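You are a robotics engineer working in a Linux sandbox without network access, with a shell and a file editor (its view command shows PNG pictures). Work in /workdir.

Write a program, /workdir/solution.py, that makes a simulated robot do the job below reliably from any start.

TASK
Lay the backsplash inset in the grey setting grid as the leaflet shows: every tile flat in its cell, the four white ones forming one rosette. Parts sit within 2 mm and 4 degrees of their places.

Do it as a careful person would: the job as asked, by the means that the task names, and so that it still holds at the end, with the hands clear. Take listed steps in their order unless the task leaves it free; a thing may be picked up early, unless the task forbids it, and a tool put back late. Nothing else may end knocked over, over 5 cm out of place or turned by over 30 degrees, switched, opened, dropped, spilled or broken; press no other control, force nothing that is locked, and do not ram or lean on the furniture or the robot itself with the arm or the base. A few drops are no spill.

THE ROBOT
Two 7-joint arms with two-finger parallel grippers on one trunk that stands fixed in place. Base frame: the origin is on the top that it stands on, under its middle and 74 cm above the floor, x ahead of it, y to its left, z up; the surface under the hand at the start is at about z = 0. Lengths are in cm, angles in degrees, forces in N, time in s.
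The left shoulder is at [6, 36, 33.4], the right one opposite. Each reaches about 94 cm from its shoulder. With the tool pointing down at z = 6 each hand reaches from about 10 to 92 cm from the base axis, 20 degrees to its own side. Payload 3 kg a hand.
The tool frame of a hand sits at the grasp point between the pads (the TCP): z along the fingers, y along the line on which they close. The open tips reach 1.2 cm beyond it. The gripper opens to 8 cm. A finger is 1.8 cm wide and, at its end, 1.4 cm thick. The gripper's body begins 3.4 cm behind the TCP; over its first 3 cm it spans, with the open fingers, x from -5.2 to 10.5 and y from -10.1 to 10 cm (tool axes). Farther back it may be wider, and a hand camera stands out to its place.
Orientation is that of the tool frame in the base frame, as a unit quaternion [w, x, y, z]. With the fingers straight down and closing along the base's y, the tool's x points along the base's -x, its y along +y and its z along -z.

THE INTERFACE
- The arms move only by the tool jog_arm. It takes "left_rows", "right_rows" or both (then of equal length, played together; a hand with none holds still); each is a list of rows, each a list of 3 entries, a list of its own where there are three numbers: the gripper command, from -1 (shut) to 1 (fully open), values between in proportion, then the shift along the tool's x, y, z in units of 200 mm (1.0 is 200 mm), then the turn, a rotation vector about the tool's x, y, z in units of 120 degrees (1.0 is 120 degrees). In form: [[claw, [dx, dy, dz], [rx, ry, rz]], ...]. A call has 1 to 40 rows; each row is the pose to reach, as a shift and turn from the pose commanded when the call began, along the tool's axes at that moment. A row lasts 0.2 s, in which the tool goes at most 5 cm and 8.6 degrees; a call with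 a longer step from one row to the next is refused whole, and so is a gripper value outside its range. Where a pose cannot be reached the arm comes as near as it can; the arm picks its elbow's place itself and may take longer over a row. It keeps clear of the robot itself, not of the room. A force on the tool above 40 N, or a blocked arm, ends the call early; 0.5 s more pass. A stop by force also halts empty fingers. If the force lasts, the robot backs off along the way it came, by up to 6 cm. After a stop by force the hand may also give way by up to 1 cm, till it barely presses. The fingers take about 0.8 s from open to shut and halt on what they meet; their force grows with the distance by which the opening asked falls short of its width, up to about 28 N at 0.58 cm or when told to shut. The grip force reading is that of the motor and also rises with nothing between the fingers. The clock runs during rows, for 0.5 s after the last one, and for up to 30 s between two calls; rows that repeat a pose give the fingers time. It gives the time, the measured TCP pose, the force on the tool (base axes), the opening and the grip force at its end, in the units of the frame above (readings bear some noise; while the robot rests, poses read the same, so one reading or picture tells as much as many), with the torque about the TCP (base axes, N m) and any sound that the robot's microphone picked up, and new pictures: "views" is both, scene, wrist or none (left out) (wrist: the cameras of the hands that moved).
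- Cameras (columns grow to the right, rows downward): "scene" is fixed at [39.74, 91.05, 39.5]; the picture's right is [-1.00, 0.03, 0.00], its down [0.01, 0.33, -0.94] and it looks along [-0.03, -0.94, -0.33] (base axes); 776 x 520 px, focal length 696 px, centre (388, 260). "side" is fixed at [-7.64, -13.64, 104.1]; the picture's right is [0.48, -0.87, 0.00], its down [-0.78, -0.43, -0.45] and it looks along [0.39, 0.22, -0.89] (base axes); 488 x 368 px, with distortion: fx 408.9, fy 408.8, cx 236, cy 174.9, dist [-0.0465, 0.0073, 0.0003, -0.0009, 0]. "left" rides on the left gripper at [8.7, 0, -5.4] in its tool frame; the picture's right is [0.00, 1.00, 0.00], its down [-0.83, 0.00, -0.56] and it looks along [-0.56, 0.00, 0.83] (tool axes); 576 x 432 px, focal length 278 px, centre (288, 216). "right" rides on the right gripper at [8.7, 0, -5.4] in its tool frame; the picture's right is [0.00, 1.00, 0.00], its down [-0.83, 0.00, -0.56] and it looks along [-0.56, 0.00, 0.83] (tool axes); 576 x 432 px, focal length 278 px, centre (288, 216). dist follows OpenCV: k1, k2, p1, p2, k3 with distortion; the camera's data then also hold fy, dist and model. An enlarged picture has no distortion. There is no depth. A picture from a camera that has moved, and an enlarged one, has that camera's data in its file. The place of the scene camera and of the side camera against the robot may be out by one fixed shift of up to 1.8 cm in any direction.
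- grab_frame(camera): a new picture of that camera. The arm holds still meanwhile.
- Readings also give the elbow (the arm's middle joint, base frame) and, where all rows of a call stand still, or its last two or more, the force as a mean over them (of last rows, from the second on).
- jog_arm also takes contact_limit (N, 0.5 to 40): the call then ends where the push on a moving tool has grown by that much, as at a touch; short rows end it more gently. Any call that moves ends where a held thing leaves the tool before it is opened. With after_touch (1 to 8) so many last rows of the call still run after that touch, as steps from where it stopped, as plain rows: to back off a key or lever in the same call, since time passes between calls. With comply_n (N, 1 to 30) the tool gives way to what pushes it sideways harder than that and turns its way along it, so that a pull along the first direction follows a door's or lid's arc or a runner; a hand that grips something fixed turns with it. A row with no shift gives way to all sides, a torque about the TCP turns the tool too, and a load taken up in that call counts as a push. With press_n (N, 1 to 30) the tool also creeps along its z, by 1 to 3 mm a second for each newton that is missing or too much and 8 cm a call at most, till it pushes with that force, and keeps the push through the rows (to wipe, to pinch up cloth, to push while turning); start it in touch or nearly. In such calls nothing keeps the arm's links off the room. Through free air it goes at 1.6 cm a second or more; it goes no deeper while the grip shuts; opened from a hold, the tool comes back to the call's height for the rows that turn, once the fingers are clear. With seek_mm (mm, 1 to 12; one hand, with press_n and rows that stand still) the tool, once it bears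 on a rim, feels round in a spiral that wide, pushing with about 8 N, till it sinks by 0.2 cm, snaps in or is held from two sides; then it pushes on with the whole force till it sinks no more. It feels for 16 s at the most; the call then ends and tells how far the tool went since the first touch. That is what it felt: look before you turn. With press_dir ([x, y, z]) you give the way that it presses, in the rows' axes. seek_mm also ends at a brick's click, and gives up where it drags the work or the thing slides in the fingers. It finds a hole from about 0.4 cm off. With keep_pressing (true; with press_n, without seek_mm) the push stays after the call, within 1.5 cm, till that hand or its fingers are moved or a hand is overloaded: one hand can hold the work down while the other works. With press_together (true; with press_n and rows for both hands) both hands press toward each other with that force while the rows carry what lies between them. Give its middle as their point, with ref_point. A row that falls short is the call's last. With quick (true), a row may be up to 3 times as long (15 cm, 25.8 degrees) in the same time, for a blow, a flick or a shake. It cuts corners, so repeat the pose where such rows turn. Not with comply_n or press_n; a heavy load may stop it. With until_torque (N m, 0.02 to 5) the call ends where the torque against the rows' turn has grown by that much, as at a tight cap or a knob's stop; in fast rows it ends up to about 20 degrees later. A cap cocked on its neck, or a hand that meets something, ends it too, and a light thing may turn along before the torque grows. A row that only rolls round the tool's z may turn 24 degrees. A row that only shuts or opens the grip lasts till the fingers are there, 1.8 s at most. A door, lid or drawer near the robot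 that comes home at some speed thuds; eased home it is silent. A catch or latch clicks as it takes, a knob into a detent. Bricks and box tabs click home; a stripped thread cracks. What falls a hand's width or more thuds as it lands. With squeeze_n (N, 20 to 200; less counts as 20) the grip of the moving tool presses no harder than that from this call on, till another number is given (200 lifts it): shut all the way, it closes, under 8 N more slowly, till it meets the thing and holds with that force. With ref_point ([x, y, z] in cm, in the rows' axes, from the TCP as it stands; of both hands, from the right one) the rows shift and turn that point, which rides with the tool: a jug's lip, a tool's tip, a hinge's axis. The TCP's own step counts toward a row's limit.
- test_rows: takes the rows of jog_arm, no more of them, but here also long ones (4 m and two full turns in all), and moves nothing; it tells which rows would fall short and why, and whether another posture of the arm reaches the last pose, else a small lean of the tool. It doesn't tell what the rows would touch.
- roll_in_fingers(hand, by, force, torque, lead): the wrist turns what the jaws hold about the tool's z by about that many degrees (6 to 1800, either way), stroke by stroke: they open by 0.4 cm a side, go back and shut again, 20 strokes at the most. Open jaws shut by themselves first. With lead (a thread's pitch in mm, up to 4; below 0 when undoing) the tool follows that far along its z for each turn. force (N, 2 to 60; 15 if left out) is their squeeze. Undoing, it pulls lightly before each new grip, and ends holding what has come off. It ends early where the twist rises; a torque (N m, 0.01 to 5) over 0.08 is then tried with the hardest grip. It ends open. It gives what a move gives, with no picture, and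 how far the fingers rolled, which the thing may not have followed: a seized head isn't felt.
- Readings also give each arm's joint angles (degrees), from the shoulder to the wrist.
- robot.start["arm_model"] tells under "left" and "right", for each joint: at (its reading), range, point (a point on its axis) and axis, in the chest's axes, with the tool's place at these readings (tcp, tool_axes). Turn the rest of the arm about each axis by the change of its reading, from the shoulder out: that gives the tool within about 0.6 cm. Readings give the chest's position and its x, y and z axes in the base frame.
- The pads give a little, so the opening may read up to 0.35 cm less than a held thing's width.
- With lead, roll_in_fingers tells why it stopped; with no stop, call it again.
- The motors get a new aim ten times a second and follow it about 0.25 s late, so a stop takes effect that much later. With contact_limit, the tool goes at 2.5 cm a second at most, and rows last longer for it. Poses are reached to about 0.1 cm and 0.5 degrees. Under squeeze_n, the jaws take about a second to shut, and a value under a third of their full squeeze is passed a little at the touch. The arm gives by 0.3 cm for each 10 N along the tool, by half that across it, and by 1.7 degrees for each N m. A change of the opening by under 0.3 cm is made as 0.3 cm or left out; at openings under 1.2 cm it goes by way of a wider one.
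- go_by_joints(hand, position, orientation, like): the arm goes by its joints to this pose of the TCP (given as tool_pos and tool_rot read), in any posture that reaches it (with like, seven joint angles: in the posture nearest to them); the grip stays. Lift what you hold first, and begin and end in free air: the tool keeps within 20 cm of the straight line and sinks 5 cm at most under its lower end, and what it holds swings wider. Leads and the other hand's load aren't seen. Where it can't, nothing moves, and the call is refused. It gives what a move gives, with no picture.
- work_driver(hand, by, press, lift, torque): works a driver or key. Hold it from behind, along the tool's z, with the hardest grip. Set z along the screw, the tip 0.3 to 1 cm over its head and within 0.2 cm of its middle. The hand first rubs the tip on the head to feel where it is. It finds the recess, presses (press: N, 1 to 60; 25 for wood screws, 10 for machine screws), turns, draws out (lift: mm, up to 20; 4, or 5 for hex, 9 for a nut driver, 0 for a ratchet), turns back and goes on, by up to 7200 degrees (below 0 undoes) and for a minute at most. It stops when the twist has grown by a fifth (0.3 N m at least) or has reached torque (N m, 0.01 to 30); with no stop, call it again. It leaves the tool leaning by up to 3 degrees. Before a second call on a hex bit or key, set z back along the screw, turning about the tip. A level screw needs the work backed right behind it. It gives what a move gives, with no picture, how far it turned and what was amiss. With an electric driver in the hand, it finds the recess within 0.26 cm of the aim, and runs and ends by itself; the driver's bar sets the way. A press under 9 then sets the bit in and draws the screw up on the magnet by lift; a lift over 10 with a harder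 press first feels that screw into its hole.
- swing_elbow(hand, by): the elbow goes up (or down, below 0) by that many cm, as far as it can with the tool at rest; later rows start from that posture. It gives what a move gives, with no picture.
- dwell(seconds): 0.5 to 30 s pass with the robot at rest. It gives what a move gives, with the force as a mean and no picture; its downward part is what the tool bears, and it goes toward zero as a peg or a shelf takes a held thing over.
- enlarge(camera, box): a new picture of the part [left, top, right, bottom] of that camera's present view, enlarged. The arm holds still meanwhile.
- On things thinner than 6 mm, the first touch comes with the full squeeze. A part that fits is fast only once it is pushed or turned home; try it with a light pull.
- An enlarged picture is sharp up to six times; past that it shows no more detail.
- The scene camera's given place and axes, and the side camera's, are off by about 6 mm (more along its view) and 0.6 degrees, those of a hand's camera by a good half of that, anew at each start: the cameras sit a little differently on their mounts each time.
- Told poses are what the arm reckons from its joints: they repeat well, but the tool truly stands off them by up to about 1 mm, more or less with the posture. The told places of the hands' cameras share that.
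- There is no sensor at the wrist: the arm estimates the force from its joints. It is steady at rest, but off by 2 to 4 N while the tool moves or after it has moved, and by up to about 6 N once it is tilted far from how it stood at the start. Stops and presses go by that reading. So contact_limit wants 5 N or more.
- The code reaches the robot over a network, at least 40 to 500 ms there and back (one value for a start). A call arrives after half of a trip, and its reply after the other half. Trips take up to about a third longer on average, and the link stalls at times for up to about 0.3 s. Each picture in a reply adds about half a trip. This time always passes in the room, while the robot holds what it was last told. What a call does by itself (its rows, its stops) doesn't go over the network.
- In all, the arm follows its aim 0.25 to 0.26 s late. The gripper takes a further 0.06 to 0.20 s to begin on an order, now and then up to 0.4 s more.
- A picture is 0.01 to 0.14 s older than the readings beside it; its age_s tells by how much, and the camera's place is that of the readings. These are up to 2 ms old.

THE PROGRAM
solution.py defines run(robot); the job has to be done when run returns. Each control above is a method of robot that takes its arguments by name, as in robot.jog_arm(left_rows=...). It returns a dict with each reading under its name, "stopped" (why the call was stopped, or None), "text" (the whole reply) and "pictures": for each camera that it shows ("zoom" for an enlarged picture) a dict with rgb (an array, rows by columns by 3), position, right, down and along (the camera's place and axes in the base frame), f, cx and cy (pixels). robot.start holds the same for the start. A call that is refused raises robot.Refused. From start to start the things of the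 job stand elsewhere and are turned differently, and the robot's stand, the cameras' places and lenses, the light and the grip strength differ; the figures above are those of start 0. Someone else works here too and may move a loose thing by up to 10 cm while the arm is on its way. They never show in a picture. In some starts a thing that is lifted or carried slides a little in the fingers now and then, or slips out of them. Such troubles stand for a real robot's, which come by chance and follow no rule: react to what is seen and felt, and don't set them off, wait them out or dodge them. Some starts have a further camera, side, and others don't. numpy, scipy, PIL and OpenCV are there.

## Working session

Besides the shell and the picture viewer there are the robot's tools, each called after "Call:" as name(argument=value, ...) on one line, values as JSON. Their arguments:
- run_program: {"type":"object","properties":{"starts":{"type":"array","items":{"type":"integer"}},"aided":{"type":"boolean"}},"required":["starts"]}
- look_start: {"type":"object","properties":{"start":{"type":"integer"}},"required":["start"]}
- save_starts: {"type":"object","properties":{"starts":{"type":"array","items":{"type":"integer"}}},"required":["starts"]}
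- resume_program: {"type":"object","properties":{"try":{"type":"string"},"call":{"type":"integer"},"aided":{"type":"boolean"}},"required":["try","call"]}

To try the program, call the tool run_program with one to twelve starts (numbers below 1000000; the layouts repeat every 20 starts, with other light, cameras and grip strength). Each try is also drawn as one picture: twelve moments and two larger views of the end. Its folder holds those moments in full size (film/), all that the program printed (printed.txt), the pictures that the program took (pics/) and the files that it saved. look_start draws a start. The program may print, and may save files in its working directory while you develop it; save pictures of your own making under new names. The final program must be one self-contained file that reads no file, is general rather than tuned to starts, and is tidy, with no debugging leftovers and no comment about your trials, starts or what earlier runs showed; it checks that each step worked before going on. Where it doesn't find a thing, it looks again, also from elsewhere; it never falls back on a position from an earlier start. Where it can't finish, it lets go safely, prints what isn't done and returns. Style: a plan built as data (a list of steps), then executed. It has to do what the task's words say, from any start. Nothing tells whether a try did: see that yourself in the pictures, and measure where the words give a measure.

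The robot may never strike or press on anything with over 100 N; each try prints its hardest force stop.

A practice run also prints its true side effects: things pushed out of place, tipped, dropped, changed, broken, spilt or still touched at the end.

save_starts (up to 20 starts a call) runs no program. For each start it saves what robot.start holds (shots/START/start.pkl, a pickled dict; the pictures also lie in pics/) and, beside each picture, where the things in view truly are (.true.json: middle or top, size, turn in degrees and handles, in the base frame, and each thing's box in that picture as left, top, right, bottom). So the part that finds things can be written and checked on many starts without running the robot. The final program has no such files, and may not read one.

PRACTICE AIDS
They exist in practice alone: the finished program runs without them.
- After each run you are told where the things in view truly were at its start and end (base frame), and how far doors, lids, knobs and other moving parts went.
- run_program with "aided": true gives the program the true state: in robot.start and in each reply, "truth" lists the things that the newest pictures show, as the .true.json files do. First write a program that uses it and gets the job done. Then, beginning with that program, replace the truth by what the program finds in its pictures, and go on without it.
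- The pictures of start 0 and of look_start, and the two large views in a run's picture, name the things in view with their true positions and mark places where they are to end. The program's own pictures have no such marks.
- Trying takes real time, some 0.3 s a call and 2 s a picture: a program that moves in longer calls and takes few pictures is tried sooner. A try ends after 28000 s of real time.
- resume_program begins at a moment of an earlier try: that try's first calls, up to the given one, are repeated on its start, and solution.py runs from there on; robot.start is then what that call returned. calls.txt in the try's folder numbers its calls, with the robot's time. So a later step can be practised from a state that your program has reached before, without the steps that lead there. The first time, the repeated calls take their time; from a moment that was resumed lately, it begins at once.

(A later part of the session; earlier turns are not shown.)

View /workdir/tmp/scenes0.png

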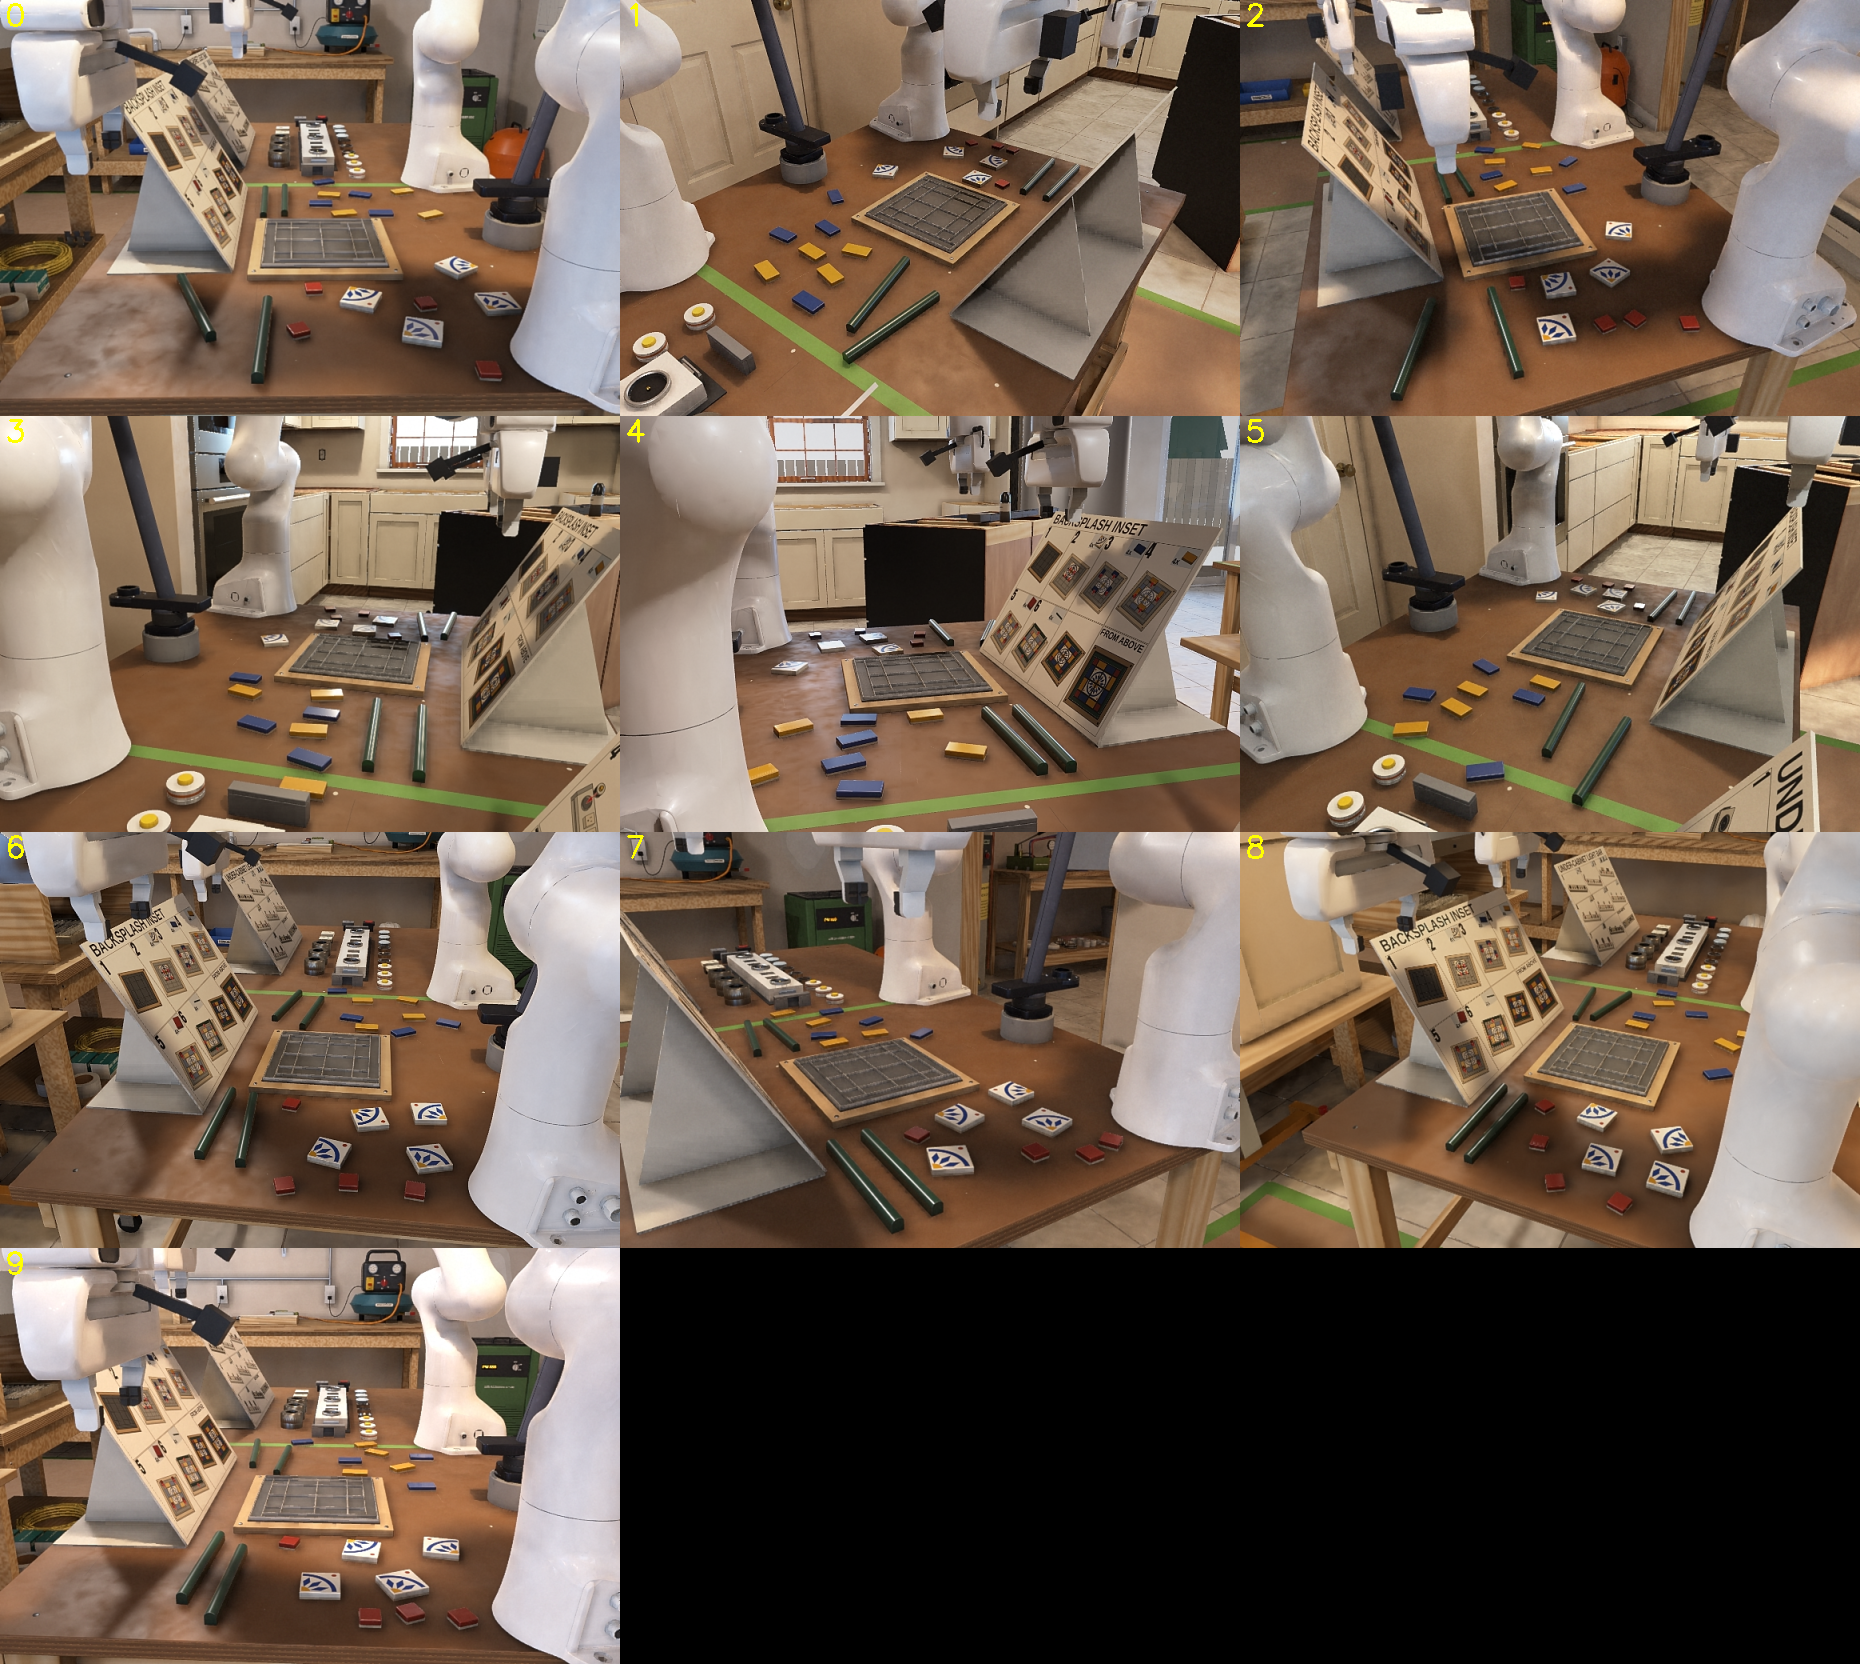

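View /workdir/tmp/scenes10.png

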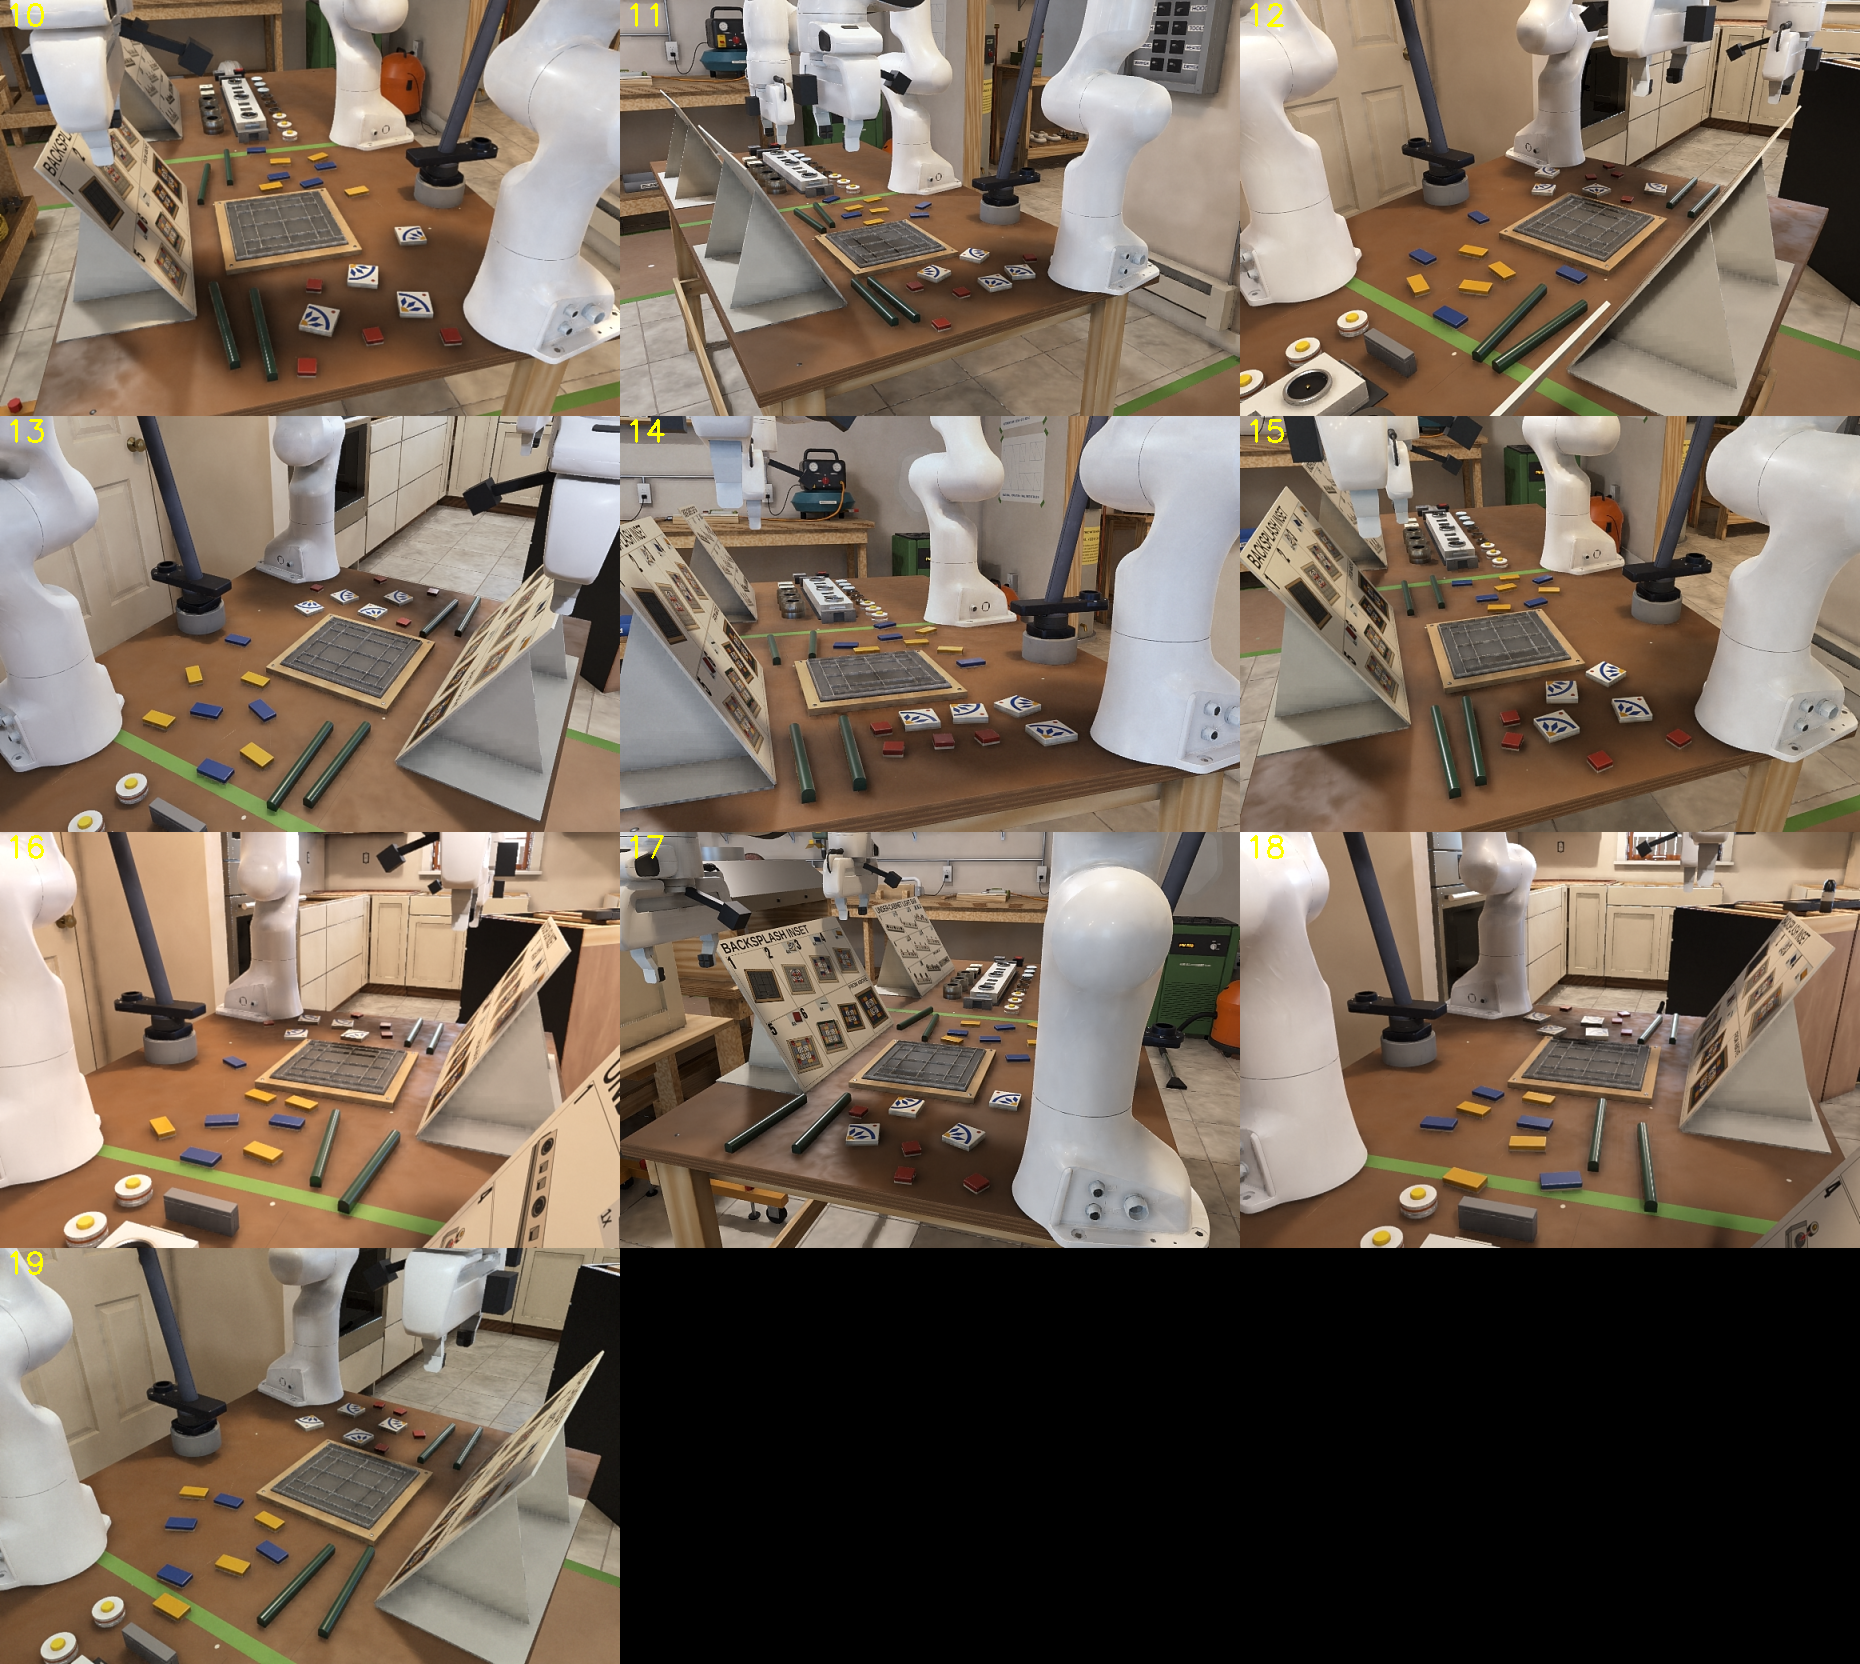

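```bash
cd /workdir; cat > tmp/stats.py <<'E'
import json, glob, numpy as np
import matplotlib
matplotlib.use('Agg')
E
python3 tmp/stats.py; python3 -c "
import json, glob, numpy as np, collections
al=collections.defaultdict(list)
for i in range(20):
    seen={}
    for f in glob.glob(f'shots/{i}/pics/*.true.json'):
        j=json.load(open(f))
        for t in j['things']:
            seen[(t['name'],tuple(t['centre']))]=t
        if [k for k in j if k not in('time_s','things')]: print(j.keys())
    print(i,len(seen),collections.Counter(k[0] for k in seen))
    for k,t in seen.items(): al[k[0]+('L' if t['centre'][1]>3 else 'R')].append(t['centre']+[t['yaw']]+t['size'])
for k,v in al.items():
    v=np.array(v); print(k,len(v),v.min(0),v.max(0))
"; cat shots/0/pics/000_right.true.json
```

```text
0 16 Counter({'rosette tile': 4, 'blue border tile': 3, 'yellow border tile': 3, 'red corner tile': 3, 'green pencil trim': 3})
1 16 Counter({'rosette tile': 4, 'blue border tile': 3, 'yellow border tile': 3, 'red corner tile': 3, 'green pencil trim': 3})
2 16 Counter({'rosette tile': 4, 'blue border tile': 3, 'yellow border tile': 3, 'red corner tile': 3, 'green pencil trim': 3})
3 16 Counter({'rosette tile': 4, 'blue border tile': 3, 'yellow border tile': 3, 'red corner tile': 3, 'green pencil trim': 3})
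4 16 Counter({'rosette tile': 4, 'blue border tile': 3, 'yellow border tile': 3, 'red corner tile': 3, 'green pencil trim': 3})
5 16 Counter({'rosette tile': 4, 'blue border tile': 3, 'yellow border tile': 3, 'red corner tile': 3, 'green pencil trim': 3})
6 16 Counter({'rosette tile': 4, 'blue border tile': 3, 'yellow border tile': 3, 'red corner tile': 3, 'green pencil trim': 3})
7 16 Counter({'rosette tile': 4, 'blue border tile': 3, 'yellow border tile': 3, 'red corner tile': 3, 'green pencil trim': 3})
8 16 Counter({'rosette tile': 4, 'blue border tile': 3, 'yellow border tile': 3, 'red corner tile': 3, 'green pencil trim': 3})
9 16 Counter({'rosette tile': 4, 'blue border tile': 3, 'yellow border tile': 3, 'red corner tile': 3, 'green pencil trim': 3})
10 16 Counter({'rosette tile': 4, 'blue border tile': 3, 'yellow border tile': 3, 'red corner tile': 3, 'green pencil trim': 3})
11 16 Counter({'rosette tile': 4, 'blue border tile': 3, 'yellow border tile': 3, 'red corner tile': 3, 'green pencil trim': 3})
12 16 Counter({'rosette tile': 4, 'blue border tile': 3, 'yellow border tile': 3, 'red corner tile': 3, 'green pencil trim': 3})
13 16 Counter({'rosette tile': 4, 'blue border tile': 3, 'yellow border tile': 3, 'red corner tile': 3, 'green pencil trim': 3})
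14 16 Counter({'rosette tile': 4, 'blue border tile': 3, 'yellow border tile': 3, 'red corner tile': 3, 'green pencil trim': 3})
15 16 Counter({'rosette tile': 4, 'blue border tile': 3, 'yellow border tile': 3, 'red corner tile': 3, 'green pencil trim': 3})
16 16 Counter({'rosette tile': 4, 'blue border tile': 3, 'yellow border tile': 3, 'red corner tile': 3, 'green pencil trim': 3})
17 16 Counter({'rosette tile': 4, 'blue border tile': 3, 'yellow border tile': 3, 'red corner tile': 3, 'green pencil trim': 3})
18 16 Counter({'rosette tile': 4, 'blue border tile': 3, 'yellow border tile': 3, 'red corner tile': 3, 'green pencil trim': 3})
19 16 Counter({'rosette tile': 4, 'blue border tile': 3, 'yellow border tile': 3, 'red corner tile': 3, 'green pencil trim': 3})
rosette tileL 80 [  10.4   10.6    0.5 -172.     4.8    4.8    1. ] [ 37.3  31.4   0.5 179.    4.8   4.8   1. ]
blue border tileR 60 [  9.9 -25.3   0.5 -30.    4.8   2.4   1. ] [41.1  0.5  0.5 37.   4.8  2.4  1. ]
yellow border tileR 60 [ 10.  -36.    0.5 -39.    4.8   2.4   1. ] [37.  -5.7  0.5 34.   4.8  2.4  1. ]
red corner tileL 60 [   9.4   23.6    0.5 -131.     2.4    2.4    1. ] [ 40.8  39.    0.5 -55.    2.4   2.4   1. ]
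green pencil trimL 40 [  42.    23.7    0.8 -114.    17.2    1.4    1.6] [ 54.7  31.5   0.8 -67.   17.2   1.4   1.6]
green pencil trimR 20 [  38.6  -26.1    0.8 -103.    17.2    1.4    1.6] [ 41.9 -19.1   0.8 -78.   17.2   1.4   1.6]
{"time_s": 0.0, "things": [{"name": "rosette tile", "centre": [13.4, 12.2, 0.5], "size": [4.8, 4.8, 1.0], "yaw": 34.0, "tilt": 0, "foot_top_z": [0.0, 1.0]}, {"name": "blue border tile", "centre": [21.7, -12.2, 0.5], "size": [4.8, 2.4, 1.0], "yaw": -1.0, "tilt": 0, "foot_top_z": [0.0, 1.0]}, {"name": "yellow border tile", "centre": [12.0, -11.2, 0.5], "size": [4.8, 2.4, 1.0], "yaw": 27.0, "tilt": 0, "foot_top_z": [0.0, 1.0]}, {"name": "red corner tile", "centre": [17.1, 38.7, 0.5], "size": [2.4, 2.4, 1.0], "yaw": -94.0, "tilt": 0, "foot_top_z": [0.0, 1.0]}, {"name": "green pencil trim", "centre": [42.8, 31.3, 0.8], "size": [17.2, 1.4, 1.6], "yaw": -91.0, "tilt": 0, "foot_top_z": [0.0, 1.6]}, {"name": "rosette tile", "centre": [10.8, 23.6, 0.5], "size": [4.8, 4.8, 1.0], "yaw": -86.0, "tilt": 0, "foot_top_z": [0.0, 1.0]}, {"name": "blue border tile", "centre": [24.4, -23.9, 0.5], "size": [4.8, 2.4, 1.0], "yaw": -23.0, "tilt": 0, "foot_top_z": [0.0, 1.0]}, {"name": "yellow border tile", "centre": [14.8, -26.0, 0.5], "size": [4.8, 2.4, 1.0], "yaw": 19.0, "tilt": 0, "foot_top_z": [0.0, 1.0]}, {"name": "red corner tile", "centre": [20.8, 23.6, 0.5], "size": [2.4, 2.4, 1.0], "yaw": -77.0, "tilt": 0, "foot_top_z": [0.0, 1.0]}, {"name": "green pencil trim", "centre": [52.5, 23.7, 0.8], "size": [17.2, 1.4, 1.6], "yaw": -67.0, "tilt": 0, "foot_top_z": [0.0, 1.6], "box": [545, 135, 576, 156]}, {"name": "rosette tile", "centre": [29.6, 22.3, 0.5], "size": [4.8, 4.8, 1.0], "yaw": 157.0, "tilt": 0, "foot_top_z": [0.0, 1.0]}, {"name": "blue border tile", "centre":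 [33.3, -18.1, 0.5], "size": [4.8, 2.4, 1.0], "yaw": -1.0, "tilt": 0, "foot_top_z": [0.0, 1.0]}, {"name": "yellow border tile", "centre": [29.0, -12.0, 0.5], "size": [4.8, 2.4, 1.0], "yaw": 13.0, "tilt": 0, "foot_top_z": [0.0, 1.0]}, {"name": "red corner tile", "centre": [38.4, 30.1, 0.5], "size": [2.4, 2.4, 1.0], "yaw": -67.0, "tilt": 0, "foot_top_z": [0.0, 1.0]}, {"name": "green pencil trim", "centre": [40.8, -20.5, 0.8], "size": [17.2, 1.4, 1.6], "yaw": -89.0, "tilt": 0, "foot_top_z": [0.0, 1.6], "box": [169, 22, 332, 39]}, {"name": "rosette tile", "centre": [22.7, 30.6, 0.5], "size": [4.8, 4.8, 1.0], "yaw": -106.0, "tilt": 0, "foot_top_z": [0.0, 1.0]}]}Traceback (most recent call last):
  File "/workdir/tmp/stats.py", line 2, in <module>
    import matplotlib
ModuleNotFoundError: No module named 'matplotlib'
```

View /workdir/tmp/rights0.png

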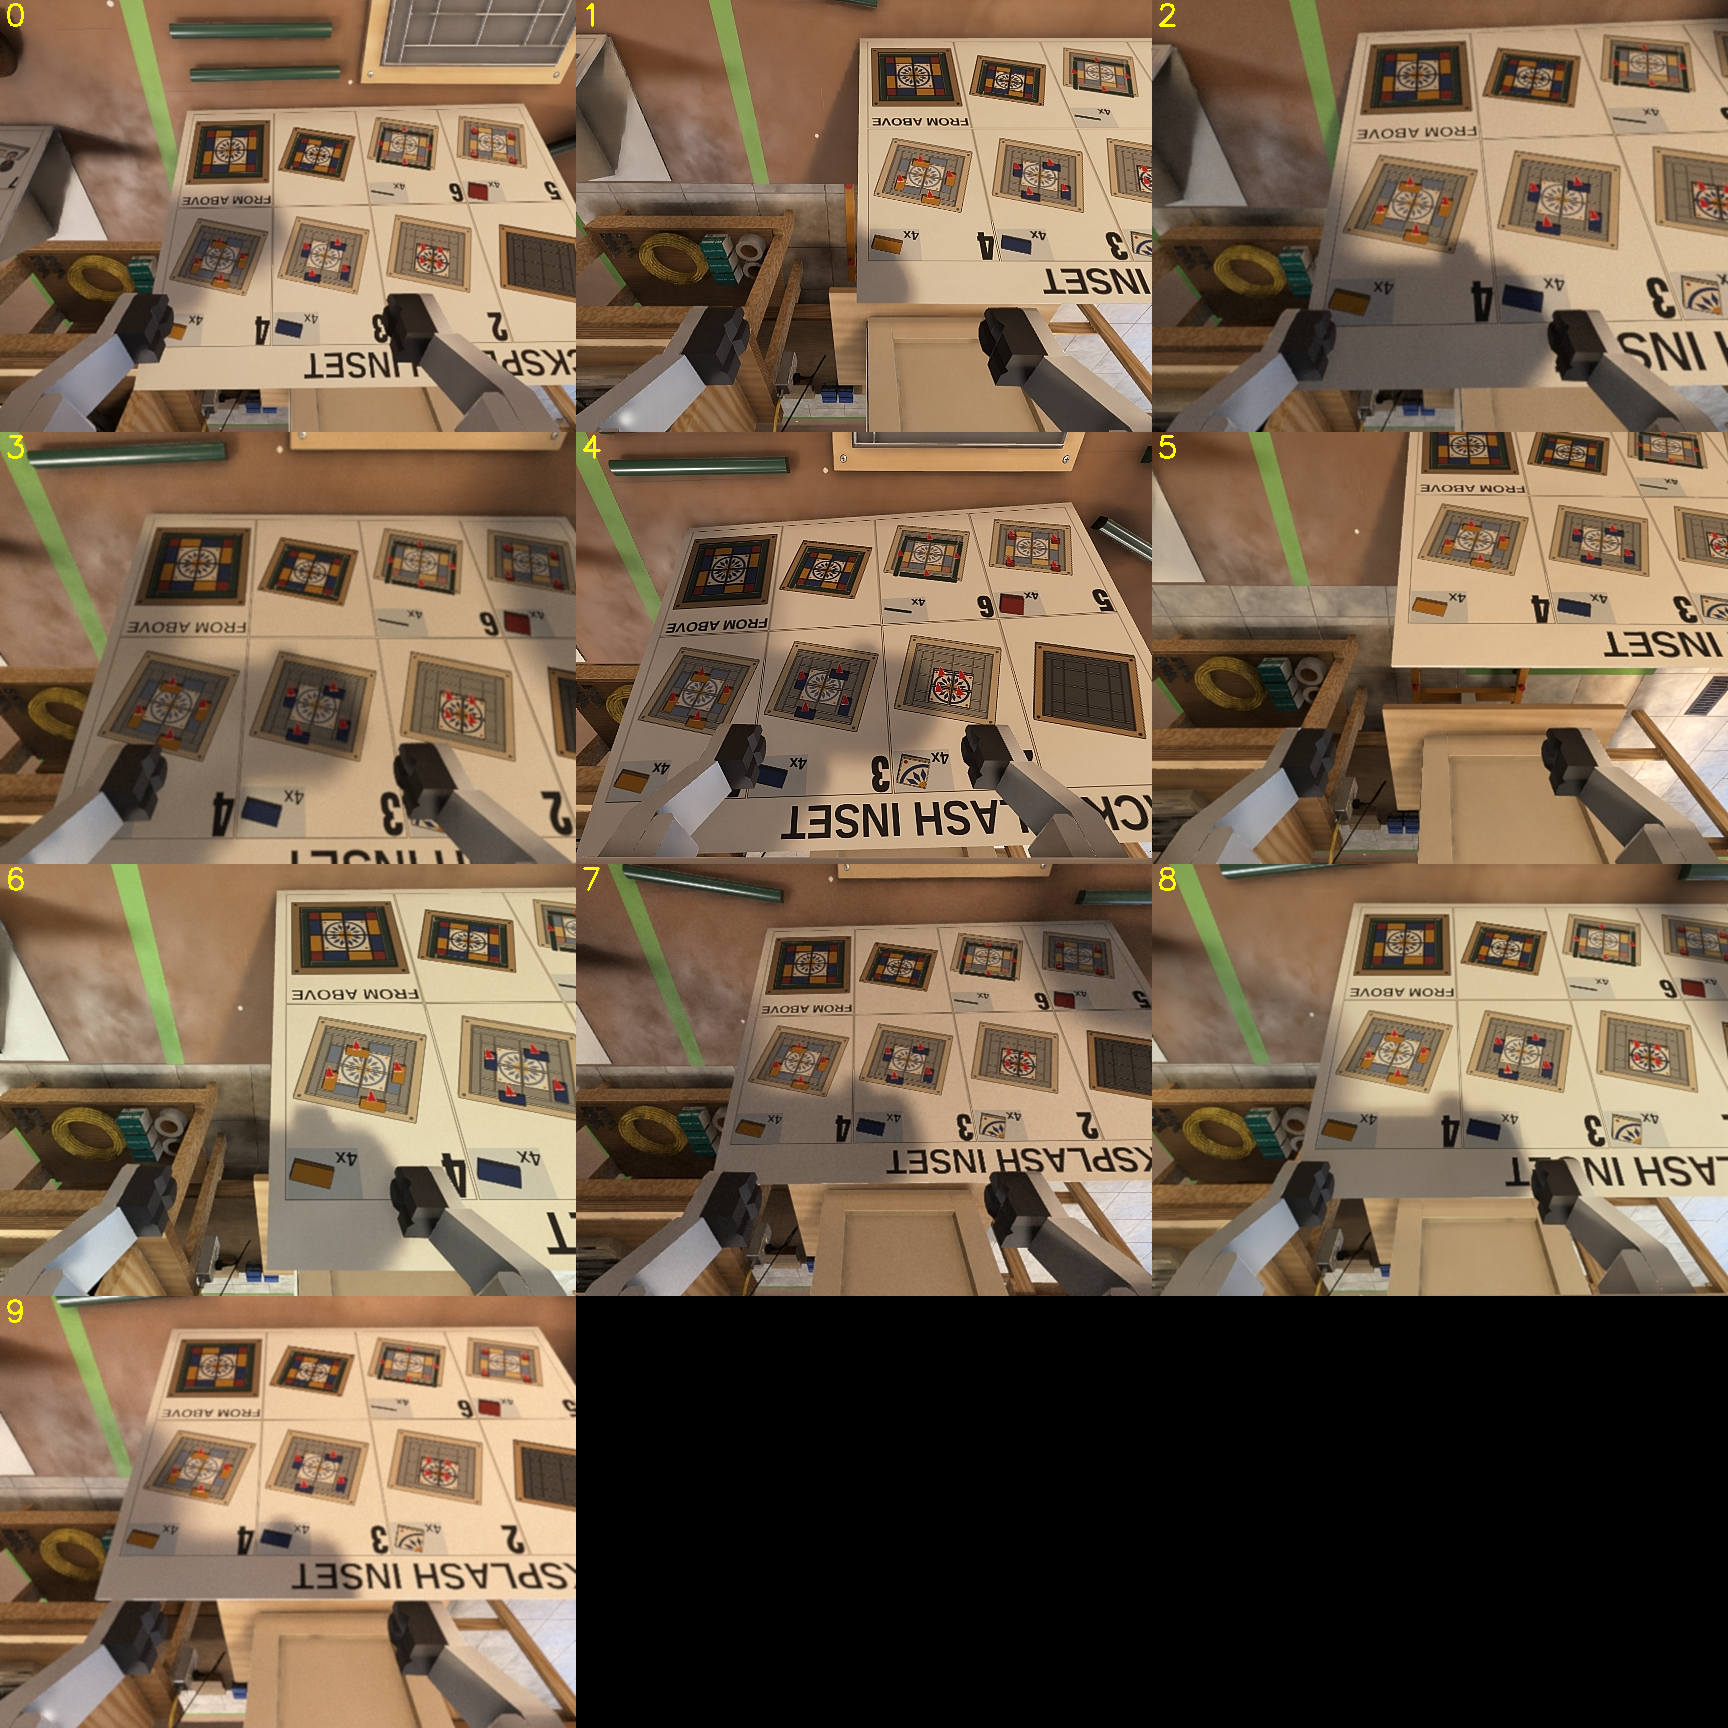

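```bash
cd /workdir; cat > lib0.py <<'E'
import numpy as np, cv2, pickle, time
from scipy.spatial.transform import Rotation as Rot
DOWN=np.diag([-1.,1,-1])
def quat2R(q): return Rot.from_quat([q[1],q[2],q[3],q[0]]).as_matrix()
def Rz(d): return Rot.from_euler('z',d,degrees=True).as_matrix()
def Ry(d): return Rot.from_euler('y',d,degrees=True).as_matrix()
def Rx(d): return Rot.from_euler('x',d,degrees=True).as_matrix()
class Arm:
    def __init__(s,robot,hand):
        s.robot=robot; s.h=hand; s.last=robot.start
        s.p=np.array(robot.start[hand+'_tool_pos'],float); s.R=quat2R(robot.start[hand+'_tool_rot']); s.g=1.0
    def meas(s): return np.array(s.last[s.h+'_tool_pos'],float), quat2R(s.last[s.h+'_tool_rot'])
    def rows(s,way,step=3.0,rstep=7.0):
        rows=[];p0,R0=s.p,s.R
        for p,R,g in way:
            p=np.array(p,float); rv=Rot.from_matrix(R0.T@R).as_rotvec()
            n=max(1,int(np.ceil(max(np.linalg.norm(p-p0)/step,np.degrees(np.linalg.norm(rv))/rstep))))
            for i in range(1,n+1):
                rows.append((p0+(p-p0)*i/n,R0@Rot.from_rotvec(rv*i/n).as_matrix(),g))
            p0,R0=p,R
        return rows
    def enc(s,rows):
        return [[float(g),(s.R.T@(p-s.p)/20).tolist(),(np.degrees(Rot.from_matrix(s.R.T@R).as_rotvec())/120).tolist()] for p,R,g in rows]
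    def go(s,p=None,R=None,g=None,step=3.0,hold=0,**kw):
        p=s.p if p is None else np.array(p,float); R=s.R if R is None else R; g=s.g if g is None else g
        rows=s.rows([(p,R,g)],step); rows+= [rows[-1]]*hold
        while rows:
            ch,rows=rows[:40],rows[40:]
            r=s.robot.jog_arm(**{s.h+'_rows':s.enc(ch)},**kw); s.last=r
            s.p,s.R,s.g=ch[-1]
            if r['stopped']:
                print('STOP',r['stopped']); s.p,s.R=s.meas(); break
        mp,mR=s.meas()
        print(s.h,'cmd',np.round(s.p,2),'err',np.round(mp-s.p,2),np.round(np.degrees(Rot.from_matrix(mR@s.R.T).as_rotvec()),2),'F',r[s.h+'_ft_force'],'open',r[s.h+'_opening'],r[s.h+'_gripper_force'],'q',r[s.h+'_joint angles'],'t',r['t'])
        return r
def save(name,pic):
    cv2.imwrite(name+'.png',pic['rgb'][:,:,::-1]); pickle.dump(pic,open(name+'.pkl','wb'))
E
cat lib0.py > solution.py; cat >> solution.py <<'E'
def run(robot):
    R=Arm(robot,'right'); L=Arm(robot,'left')
    print(robot.start.get('truth'))
    for i,box in enumerate([[80,90,220,200],[180,90,320,200],[280,80,420,190],[380,70,520,180],[40,200,200,320],[170,195,330,315],[290,190,450,310],[420,190,576,310]]):
        r=robot.enlarge(camera='right',box=box); save(f'leaf{i}',r['pictures']['zoom'])
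        if i==0: print(r['text'], {k:(v if k!='rgb' else v.shape) for k,v in r['pictures']['zoom'].items()})
    r=R.go([30,2,28],views='wrist'); print(r['text']); save('g0',r['pictures']['right'])
    r=R.go([30,2,20],Ry(34)@DOWN,views='both'); save('g1',r['pictures']['right']); save('s1',r['pictures']['scene'])
    print(r.get('truth'))
    r=robot.enlarge(camera='right',box=[144,108,432,324]); save('g1z',r['pictures']['zoom'])
    r=R.go([32,2,12],DOWN,views='wrist'); save('g2',r['pictures']['right'])
    r=R.go([28,2,5],DOWN,views='wrist'); save('g3',r['pictures']['right'])
    r=robot.enlarge(camera='right',box=[144,108,432,324]); save('g3z',r['pictures']['zoom'])
    r=R.go([28,2,25],DOWN)
E
```

```text
(no output)
```

Call:
run_program(starts=[4], aided=true)

```text
start 4: the program ran to its end; ended at 11 s after 15 calls; force stops 0; side effects: none; picture: runs/003_start4/film.png
truly, at the start (base frame, cm): rosette tile middle [13.4, 14.6, 0.5], turned -25.0 degrees; blue border tile middle [23.5, -10.8, 0.5], turned -11.0 degrees; yellow border tile middle [14.7, -11.4, 0.5], turned 21.0 degrees; red corner tile middle [17.9, 35.6, 0.5], turned -80.0 degrees; green pencil trim middle [44.4, 31.5, 0.8], turned -89.0 degrees; rosette tile middle [21.0, 26.4, 0.5], turned -82.0 degrees; blue border tile middle [20.7, -22.9, 0.5], turned 13.0 degrees; yellow border tile middle [10.8, -23.8, 0.5], turned 26.0 degrees; red corner tile middle [39.8, 31.4, 0.5], turned -103.0 degrees; green pencil trim middle [54.2, 28.8, 0.8], turned -114.0 degrees; rosette tile middle [31.6, 21.3, 0.5], turned -166.0 degrees; blue border tile middle [22.7, -16.9, 0.5], turned 16.0 degrees; yellow border tile middle [32.6, -11.4, 0.5], turned 3.0 degrees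; red corner tile middle [27.6, 37.0, 0.5], turned -92.0 degrees; green pencil trim middle [41.8, -21.0, 0.8], turned -85.0 degrees; rosette tile middle [29.8, 30.7, 0.5], turned -77.0 degrees
truly, at the end (base frame, cm): rosette tile middle [13.4, 14.6, 0.5], turned -25.0 degrees; blue border tile middle [23.5, -10.8, 0.5], turned -11.0 degrees; yellow border tile middle [14.7, -11.4, 0.5], turned 21.0 degrees; red corner tile middle [17.9, 35.6, 0.5], turned -80.0 degrees; green pencil trim middle [44.4, 31.5, 0.8], turned -89.0 degrees; rosette tile middle [21.0, 26.4, 0.5], turned -82.0 degrees; blue border tile middle [20.7, -22.9, 0.5], turned 13.0 degrees; yellow border tile middle [10.8, -23.8, 0.5], turned 26.0 degrees; red corner tile middle [39.8, 31.4, 0.5], turned -103.0 degrees; green pencil trim middle [54.2, 28.8, 0.8], turned -114.0 degrees; rosette tile middle [31.6, 21.3, 0.5], turned -166.0 degrees; blue border tile middle [22.7, -16.9, 0.5], turned 16.0 degrees; yellow border tile middle [32.6, -11.4, 0.5], turned 3.0 degrees; red corner tile middle [27.6, 37.0, 0.5], turned -92.0 degrees; green pencil trim middle [41.8, -21.0, 0.8], turned -85.0 degrees; rosette tile middle [29.8, 30.7, 0.5], turned -77.0 degrees
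_top_z': [0.0, 1.0]}, {'name': 'blue border tile', 'centre': [23.5, -10.8, 0.5], 'size': [4.8, 2.4, 1.0], 'yaw': -11.0, 'tilt': 0, 'foot_top_z': [0.0, 1.0]}, {'name': 'yellow border tile', 'centre': [14.7, -11.4, 0.5], 'size': [4.8, 2.4, 1.0], 'yaw': 21.0, 'tilt': 0, 'foot_top_z': [0.0, 1.0]}, {'name': 'red corner tile', 'centre': [17.9, 35.6, 0.5], 'size': [2.4, 2.4, 1.0], 'yaw': -80.0, 'tilt': 0, 'foot_top_z': [0.0, 1.0]}, {'name': 'green pencil trim', 'centre': [44.4, 31.5, 0.8], 'size': [17.2, 1.4, 1.6], 'yaw': -89.0, 'tilt': 0, 'foot_top_z': [0.0, 1.6]}, {'name': 'rosette tile', 'centre': [21.0, 26.4, 0.5], 'size': [4.8, 4.8, 1.0], 'yaw': -82.0, 'tilt': 0, 'foot_top_z': [0.0, 1.0]}, {'name': 'blue border tile', 'centre': [20.7, -22.9, 0.5], 'size': [4.8, 2.4, 1.0], 'yaw': 13.0, 'tilt': 0, 'foot_top_z': [0.0, 1.0]}, {'name': 'yellow border tile', 'centre': [10.8, -23.8, 0.5], 'size': [4.8, 2.4, 1.0], 'yaw': 26.0, 'tilt': 0, 'foot_top_z': [0.0, 1.0]}, {'name': 'red corner tile', 'centre': [39.8, 31.4, 0.5], 'size': [2.4, 2.4, 1.0], 'yaw': -103.0, 'tilt': 0, 'foot_top_z': [0.0, 1.0]}, {'name': 'green pencil trim', 'centre': [54.2, 28.8, 0.8], 'size': [17.2, 1.4, 1.6], 'yaw': -114.0, 'tilt': 0, 'foot_top_z': [0.0, 1.6]}, {'name': 'rosette tile', 'centre': [31.6, 21.3, 0.5], 'size': [4.8, 4.8, 1.0], 'yaw': -166.0, 'tilt': 0, 'foot_top_z': [0.0, 1.0]}, {'name': 'blue border tile', 'centre': [22.7, -16.9, 0.5], 'size': [4.8, 2.4, 1.0], 'yaw': 16.0, 'tilt': 0, 'foot_top_z': [0.0, 1.0]}, {'name': 'yellow border tile', 'centre': [32.6, -11.4, 0.5], 'size': [4.8, 2.4, 1.0], 'yaw': 3.0, 'tilt': 0, 'foot_top_z': [0.0, 1.0]}, {'name': 'red corner tile', 'centre': [27.6, 37.0, 0.5], 'size': [2.4, 2.4, 1.0], 'yaw': -92.0, 'tilt': 0, 'foot_top_z': [0.0, 1.0]}, {'name': 'green pencil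 trim', 'centre': [41.8, -21.0, 0.8], 'size': [17.2, 1.4, 1.6], 'yaw': -85.0, 'tilt': 0, 'foot_top_z': [0.0, 1.6]}, {'name': 'rosette tile', 'centre': [29.8, 30.7, 0.5], 'size': [4.8, 4.8, 1.0], 'yaw': -77.0, 'tilt': 0, 'foot_top_z': [0.0, 1.0]}]
right cmd [32.  2. 12.] err [-0.04 -0.04 -0.01] [0.11 0.   0.23] F [0.5, -2.3, 0.3] open 7.99 0.0 q [56.1, 8.4, -0.4, 145.3, 0.3, 26.2, 55.2] t 7.6
right cmd [28.  2.  5.] err [ 0.04 -0.02 -0.04] [0.11 0.   0.11] F [-2.1, -0.3, -0.9] open 7.99 0.0 q [62.2, 18.2, -1.8, 147.7, 2.6, 14.1, 57.8] t 8.9
right cmd [28.  2. 25.] err [ 0.01 -0.04  0.07] [0.11 0.   0.11] F [-1.2, -1.2, 0.4] open 7.99 0.1 q [61.3, -12.2, -1.4, 145.4, -0.3, 46.7, 60.0] t 11.2
```

```bash
cd /workdir/runs/003_start4; ls . pics; cut -c1-600 printed.txt; cat calls.txt; python3 -c "
import cv2,numpy as np
L=[cv2.resize(cv2.imread(f'leaf{i}.png')[::-1,::-1],(576,440)) for i in range(8)][::-1]
cv2.imwrite('/workdir/tmp/leaf.png',np.vstack([np.hstack(L[:3]),np.hstack(L[3:6]),np.hstack(L[6:]+[L[0]*0])]))
L=[cv2.resize(cv2.imread(f'{n}.png'),(576,432)) for n in 'g0 g1 g1z g2 g3 g3z'.split()]
cv2.imwrite('/workdir/tmp/g.png',np.vstack([np.hstack(L[:3]),np.hstack(L[3:6])]))
"
```

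```text
.:
calls.txt
film
film.png
g0.pkl
g0.png
g1.pkl
g1.png
g1z.pkl
g1z.png
g2.pkl
g2.png
g3.pkl
g3.png
g3z.pkl
g3z.png
leaf0.pkl
leaf0.png
leaf1.pkl
leaf1.png
leaf2.pkl
leaf2.png
leaf3.pkl
leaf3.png
leaf4.pkl
leaf4.png
leaf5.pkl
leaf5.png
leaf6.pkl
leaf6.png
leaf7.pkl
leaf7.png
pics
printed.txt
s1.pkl
s1.png
solution.py

pics:
000_left.json
000_left.png
000_right.json
000_right.png
000_scene.json
000_scene.png
000_side.json
000_side.png
001_zoom.json
001_zoom.png
002_zoom.json
002_zoom.png
003_zoom.json
003_zoom.png
004_zoom.json
004_zoom.png
005_zoom.json
005_zoom.png
006_zoom.json
006_zoom.png
007_zoom.json
007_zoom.png
008_zoom.json
008_zoom.png
009_right.json
009_right.png
010_right.json
010_right.png
010_scene.json
010_scene.png
011_zoom.json
011_zoom.png
012_right.json
012_right.png
013_right.json
013_right.png
014_zoom.json
014_zoom.png
[{'name': 'rosette tile', 'centre': [13.4, 14.6, 0.5], 'size': [4.8, 4.8, 1.0], 'yaw': -25.0, 'tilt': 0, 'foot_top_z': [0.0, 1.0]}, {'name': 'blue border tile', 'centre': [23.5, -10.8, 0.5], 'size': [4.8, 2.4, 1.0], 'yaw': -11.0, 'tilt': 0, 'foot_top_z': [0.0, 1.0]}, {'name': 'yellow border tile', 'centre': [14.7, -11.4, 0.5], 'size': [4.8, 2.4, 1.0], 'yaw': 21.0, 'tilt': 0, 'foot_top_z': [0.0, 1.0]}, {'name': 'red corner tile', 'centre': [17.9, 35.6, 0.5], 'size': [2.4, 2.4, 1.0], 'yaw': -80.0, 'tilt': 0, 'foot_top_z': [0.0, 1.0]}, {'name': 'green pencil trim', 'centre': [44.4, 31.5, 0.8], 's
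3.93 times; it has an f, cx and cy of its own {'position': array([45.41, -4.99, 33.09]), 'right': array([-1.0e-04,  1.0e+00,  1.1e-03]), 'down': array([ 8.264e-01, -6.000e-04,  5.630e-01]), 'along': array([ 0.563 ,  0.0009, -0.8264]), 'f': 1093.7, 'cx': 830.0, 'cy': 494.8, 'age_s': 0.024, 'rgb': (432, 576, 3)}
right cmd [30.  2. 28.] err [-0.03 -0.04 -0.05] [ 0.   -0.11 -0.11] F [2.3, -0.6, 1.3] open 7.99 0.0 q [51.5, -13.2, 6.1, 141.5, 1.6, 51.6, 56.5] t 3.9
t: 3.9
left_tool_pos: [53.13, 41.11, 30.42]
left_tool_rot: [0.0, 0.0, 1.0, 0.0]
left_ft_force: [-0.1, 0.3, 0.4]
left_torque: [-0.08, 0.0, 0.0]
left_opening: 7.99
left_gripper_force: 0.2
left_joint angles: [-4.9, -10.7, -1.2, 135.0, -0.3, 55.7, -5.9]
left_elbow: [8.21, 36.38, 65.99]
right_tool_pos: [29.97, 1.96, 27.95]
right_tool_rot: [0.001, 0.0, 1.0, 0.0]
right_ft_force: [2.3, -0.6, 1.3]
right_torque: [0.27, 0.49, -0.05]
right_opening: 7.99
right_gripper_force: 0.0
right_joint angles: [51.5, -13.2, 6.1, 141.5, 1.6, 51.6, 56.5]
right_elbow: [5.8, -34.9, 66.01]
right joints allow a turn about the tool's z of: [60.0, -270.0]
chest position: [0.0, 0.0, 33.41]
chest axes: [[1.0, 0.0, 0.0], [0.0, 1.0, 0.0], [0.0, 0.0, 1.0]]
right cmd [30.  2. 20.] err [-0.06  0.1  -0.02] [-0.22 -0.03  0.07] F [0.0, -0.8, 0.8] open 7.99 0.1 q [48.8, 7.4, -0.3, 129.6, 26.5, 69.5, 33.2] t 5.6
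[{'name': 'rosette tile', 'centre': [13.4, 14.6, 0.5], 'size': [4.8, 4.8, 1.0], 'yaw': -25.0, 'tilt': 0, 'foot_top_z': [0.0, 1.0]}, {'name': 'blue border tile', 'centre': [23.5, -10.8, 0.5], 'size': [4.8, 2.4, 1.0], 'yaw': -11.0, 'tilt': 0, 'foot_top_z': [0.0, 1.0]}, {'name': 'yellow border tile', 'centre': [14.7, -11.4, 0.5], 'size': [4.8, 2.4, 1.0], 'yaw': 21.0, 'tilt': 0, 'foot_top_z': [0.0, 1.0]}, {'name': 'red corner tile', 'centre': [17.9, 35.6, 0.5], 'size': [2.4, 2.4, 1.0], 'yaw': -80.0, 'tilt': 0, 'foot_top_z': [0.0, 1.0]}, {'name': 'green pencil trim', 'centre': [44.4, 31.5, 0.8], 's
right cmd [32.  2. 12.] err [-0.04 -0.04 -0.01] [0.11 0.   0.23] F [0.5, -2.3, 0.3] open 7.99 0.0 q [56.1, 8.4, -0.4, 145.3, 0.3, 26.2, 55.2] t 7.6
right cmd [28.  2.  5.] err [ 0.04 -0.02 -0.04] [0.11 0.   0.11] F [-2.1, -0.3, -0.9] open 7.99 0.0 q [62.2, 18.2, -1.8, 147.7, 2.6, 14.1, 57.8] t 8.9
right cmd [28.  2. 25.] err [ 0.01 -0.04  0.07] [0.11 0.   0.11] F [-1.2, -1.2, 0.4] open 7.99 0.1 q [61.3, -12.2, -1.4, 145.4, -0.3, 46.7, 60.0] t 11.2
1 0.1 s enlarge
2 0.3 s enlarge
3 0.5 s enlarge
4 0.7 s enlarge
5 0.8 s enlarge
6 1.0 s enlarge
7 1.2 s enlarge
8 1.4 s enlarge
9 3.9 s jog_arm
10 5.6 s jog_arm
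11 5.8 s enlarge
12 7.6 s jog_arm
13 8.9 s jog_arm
14 9.1 s enlarge
15 11.2 s jog_arm
```

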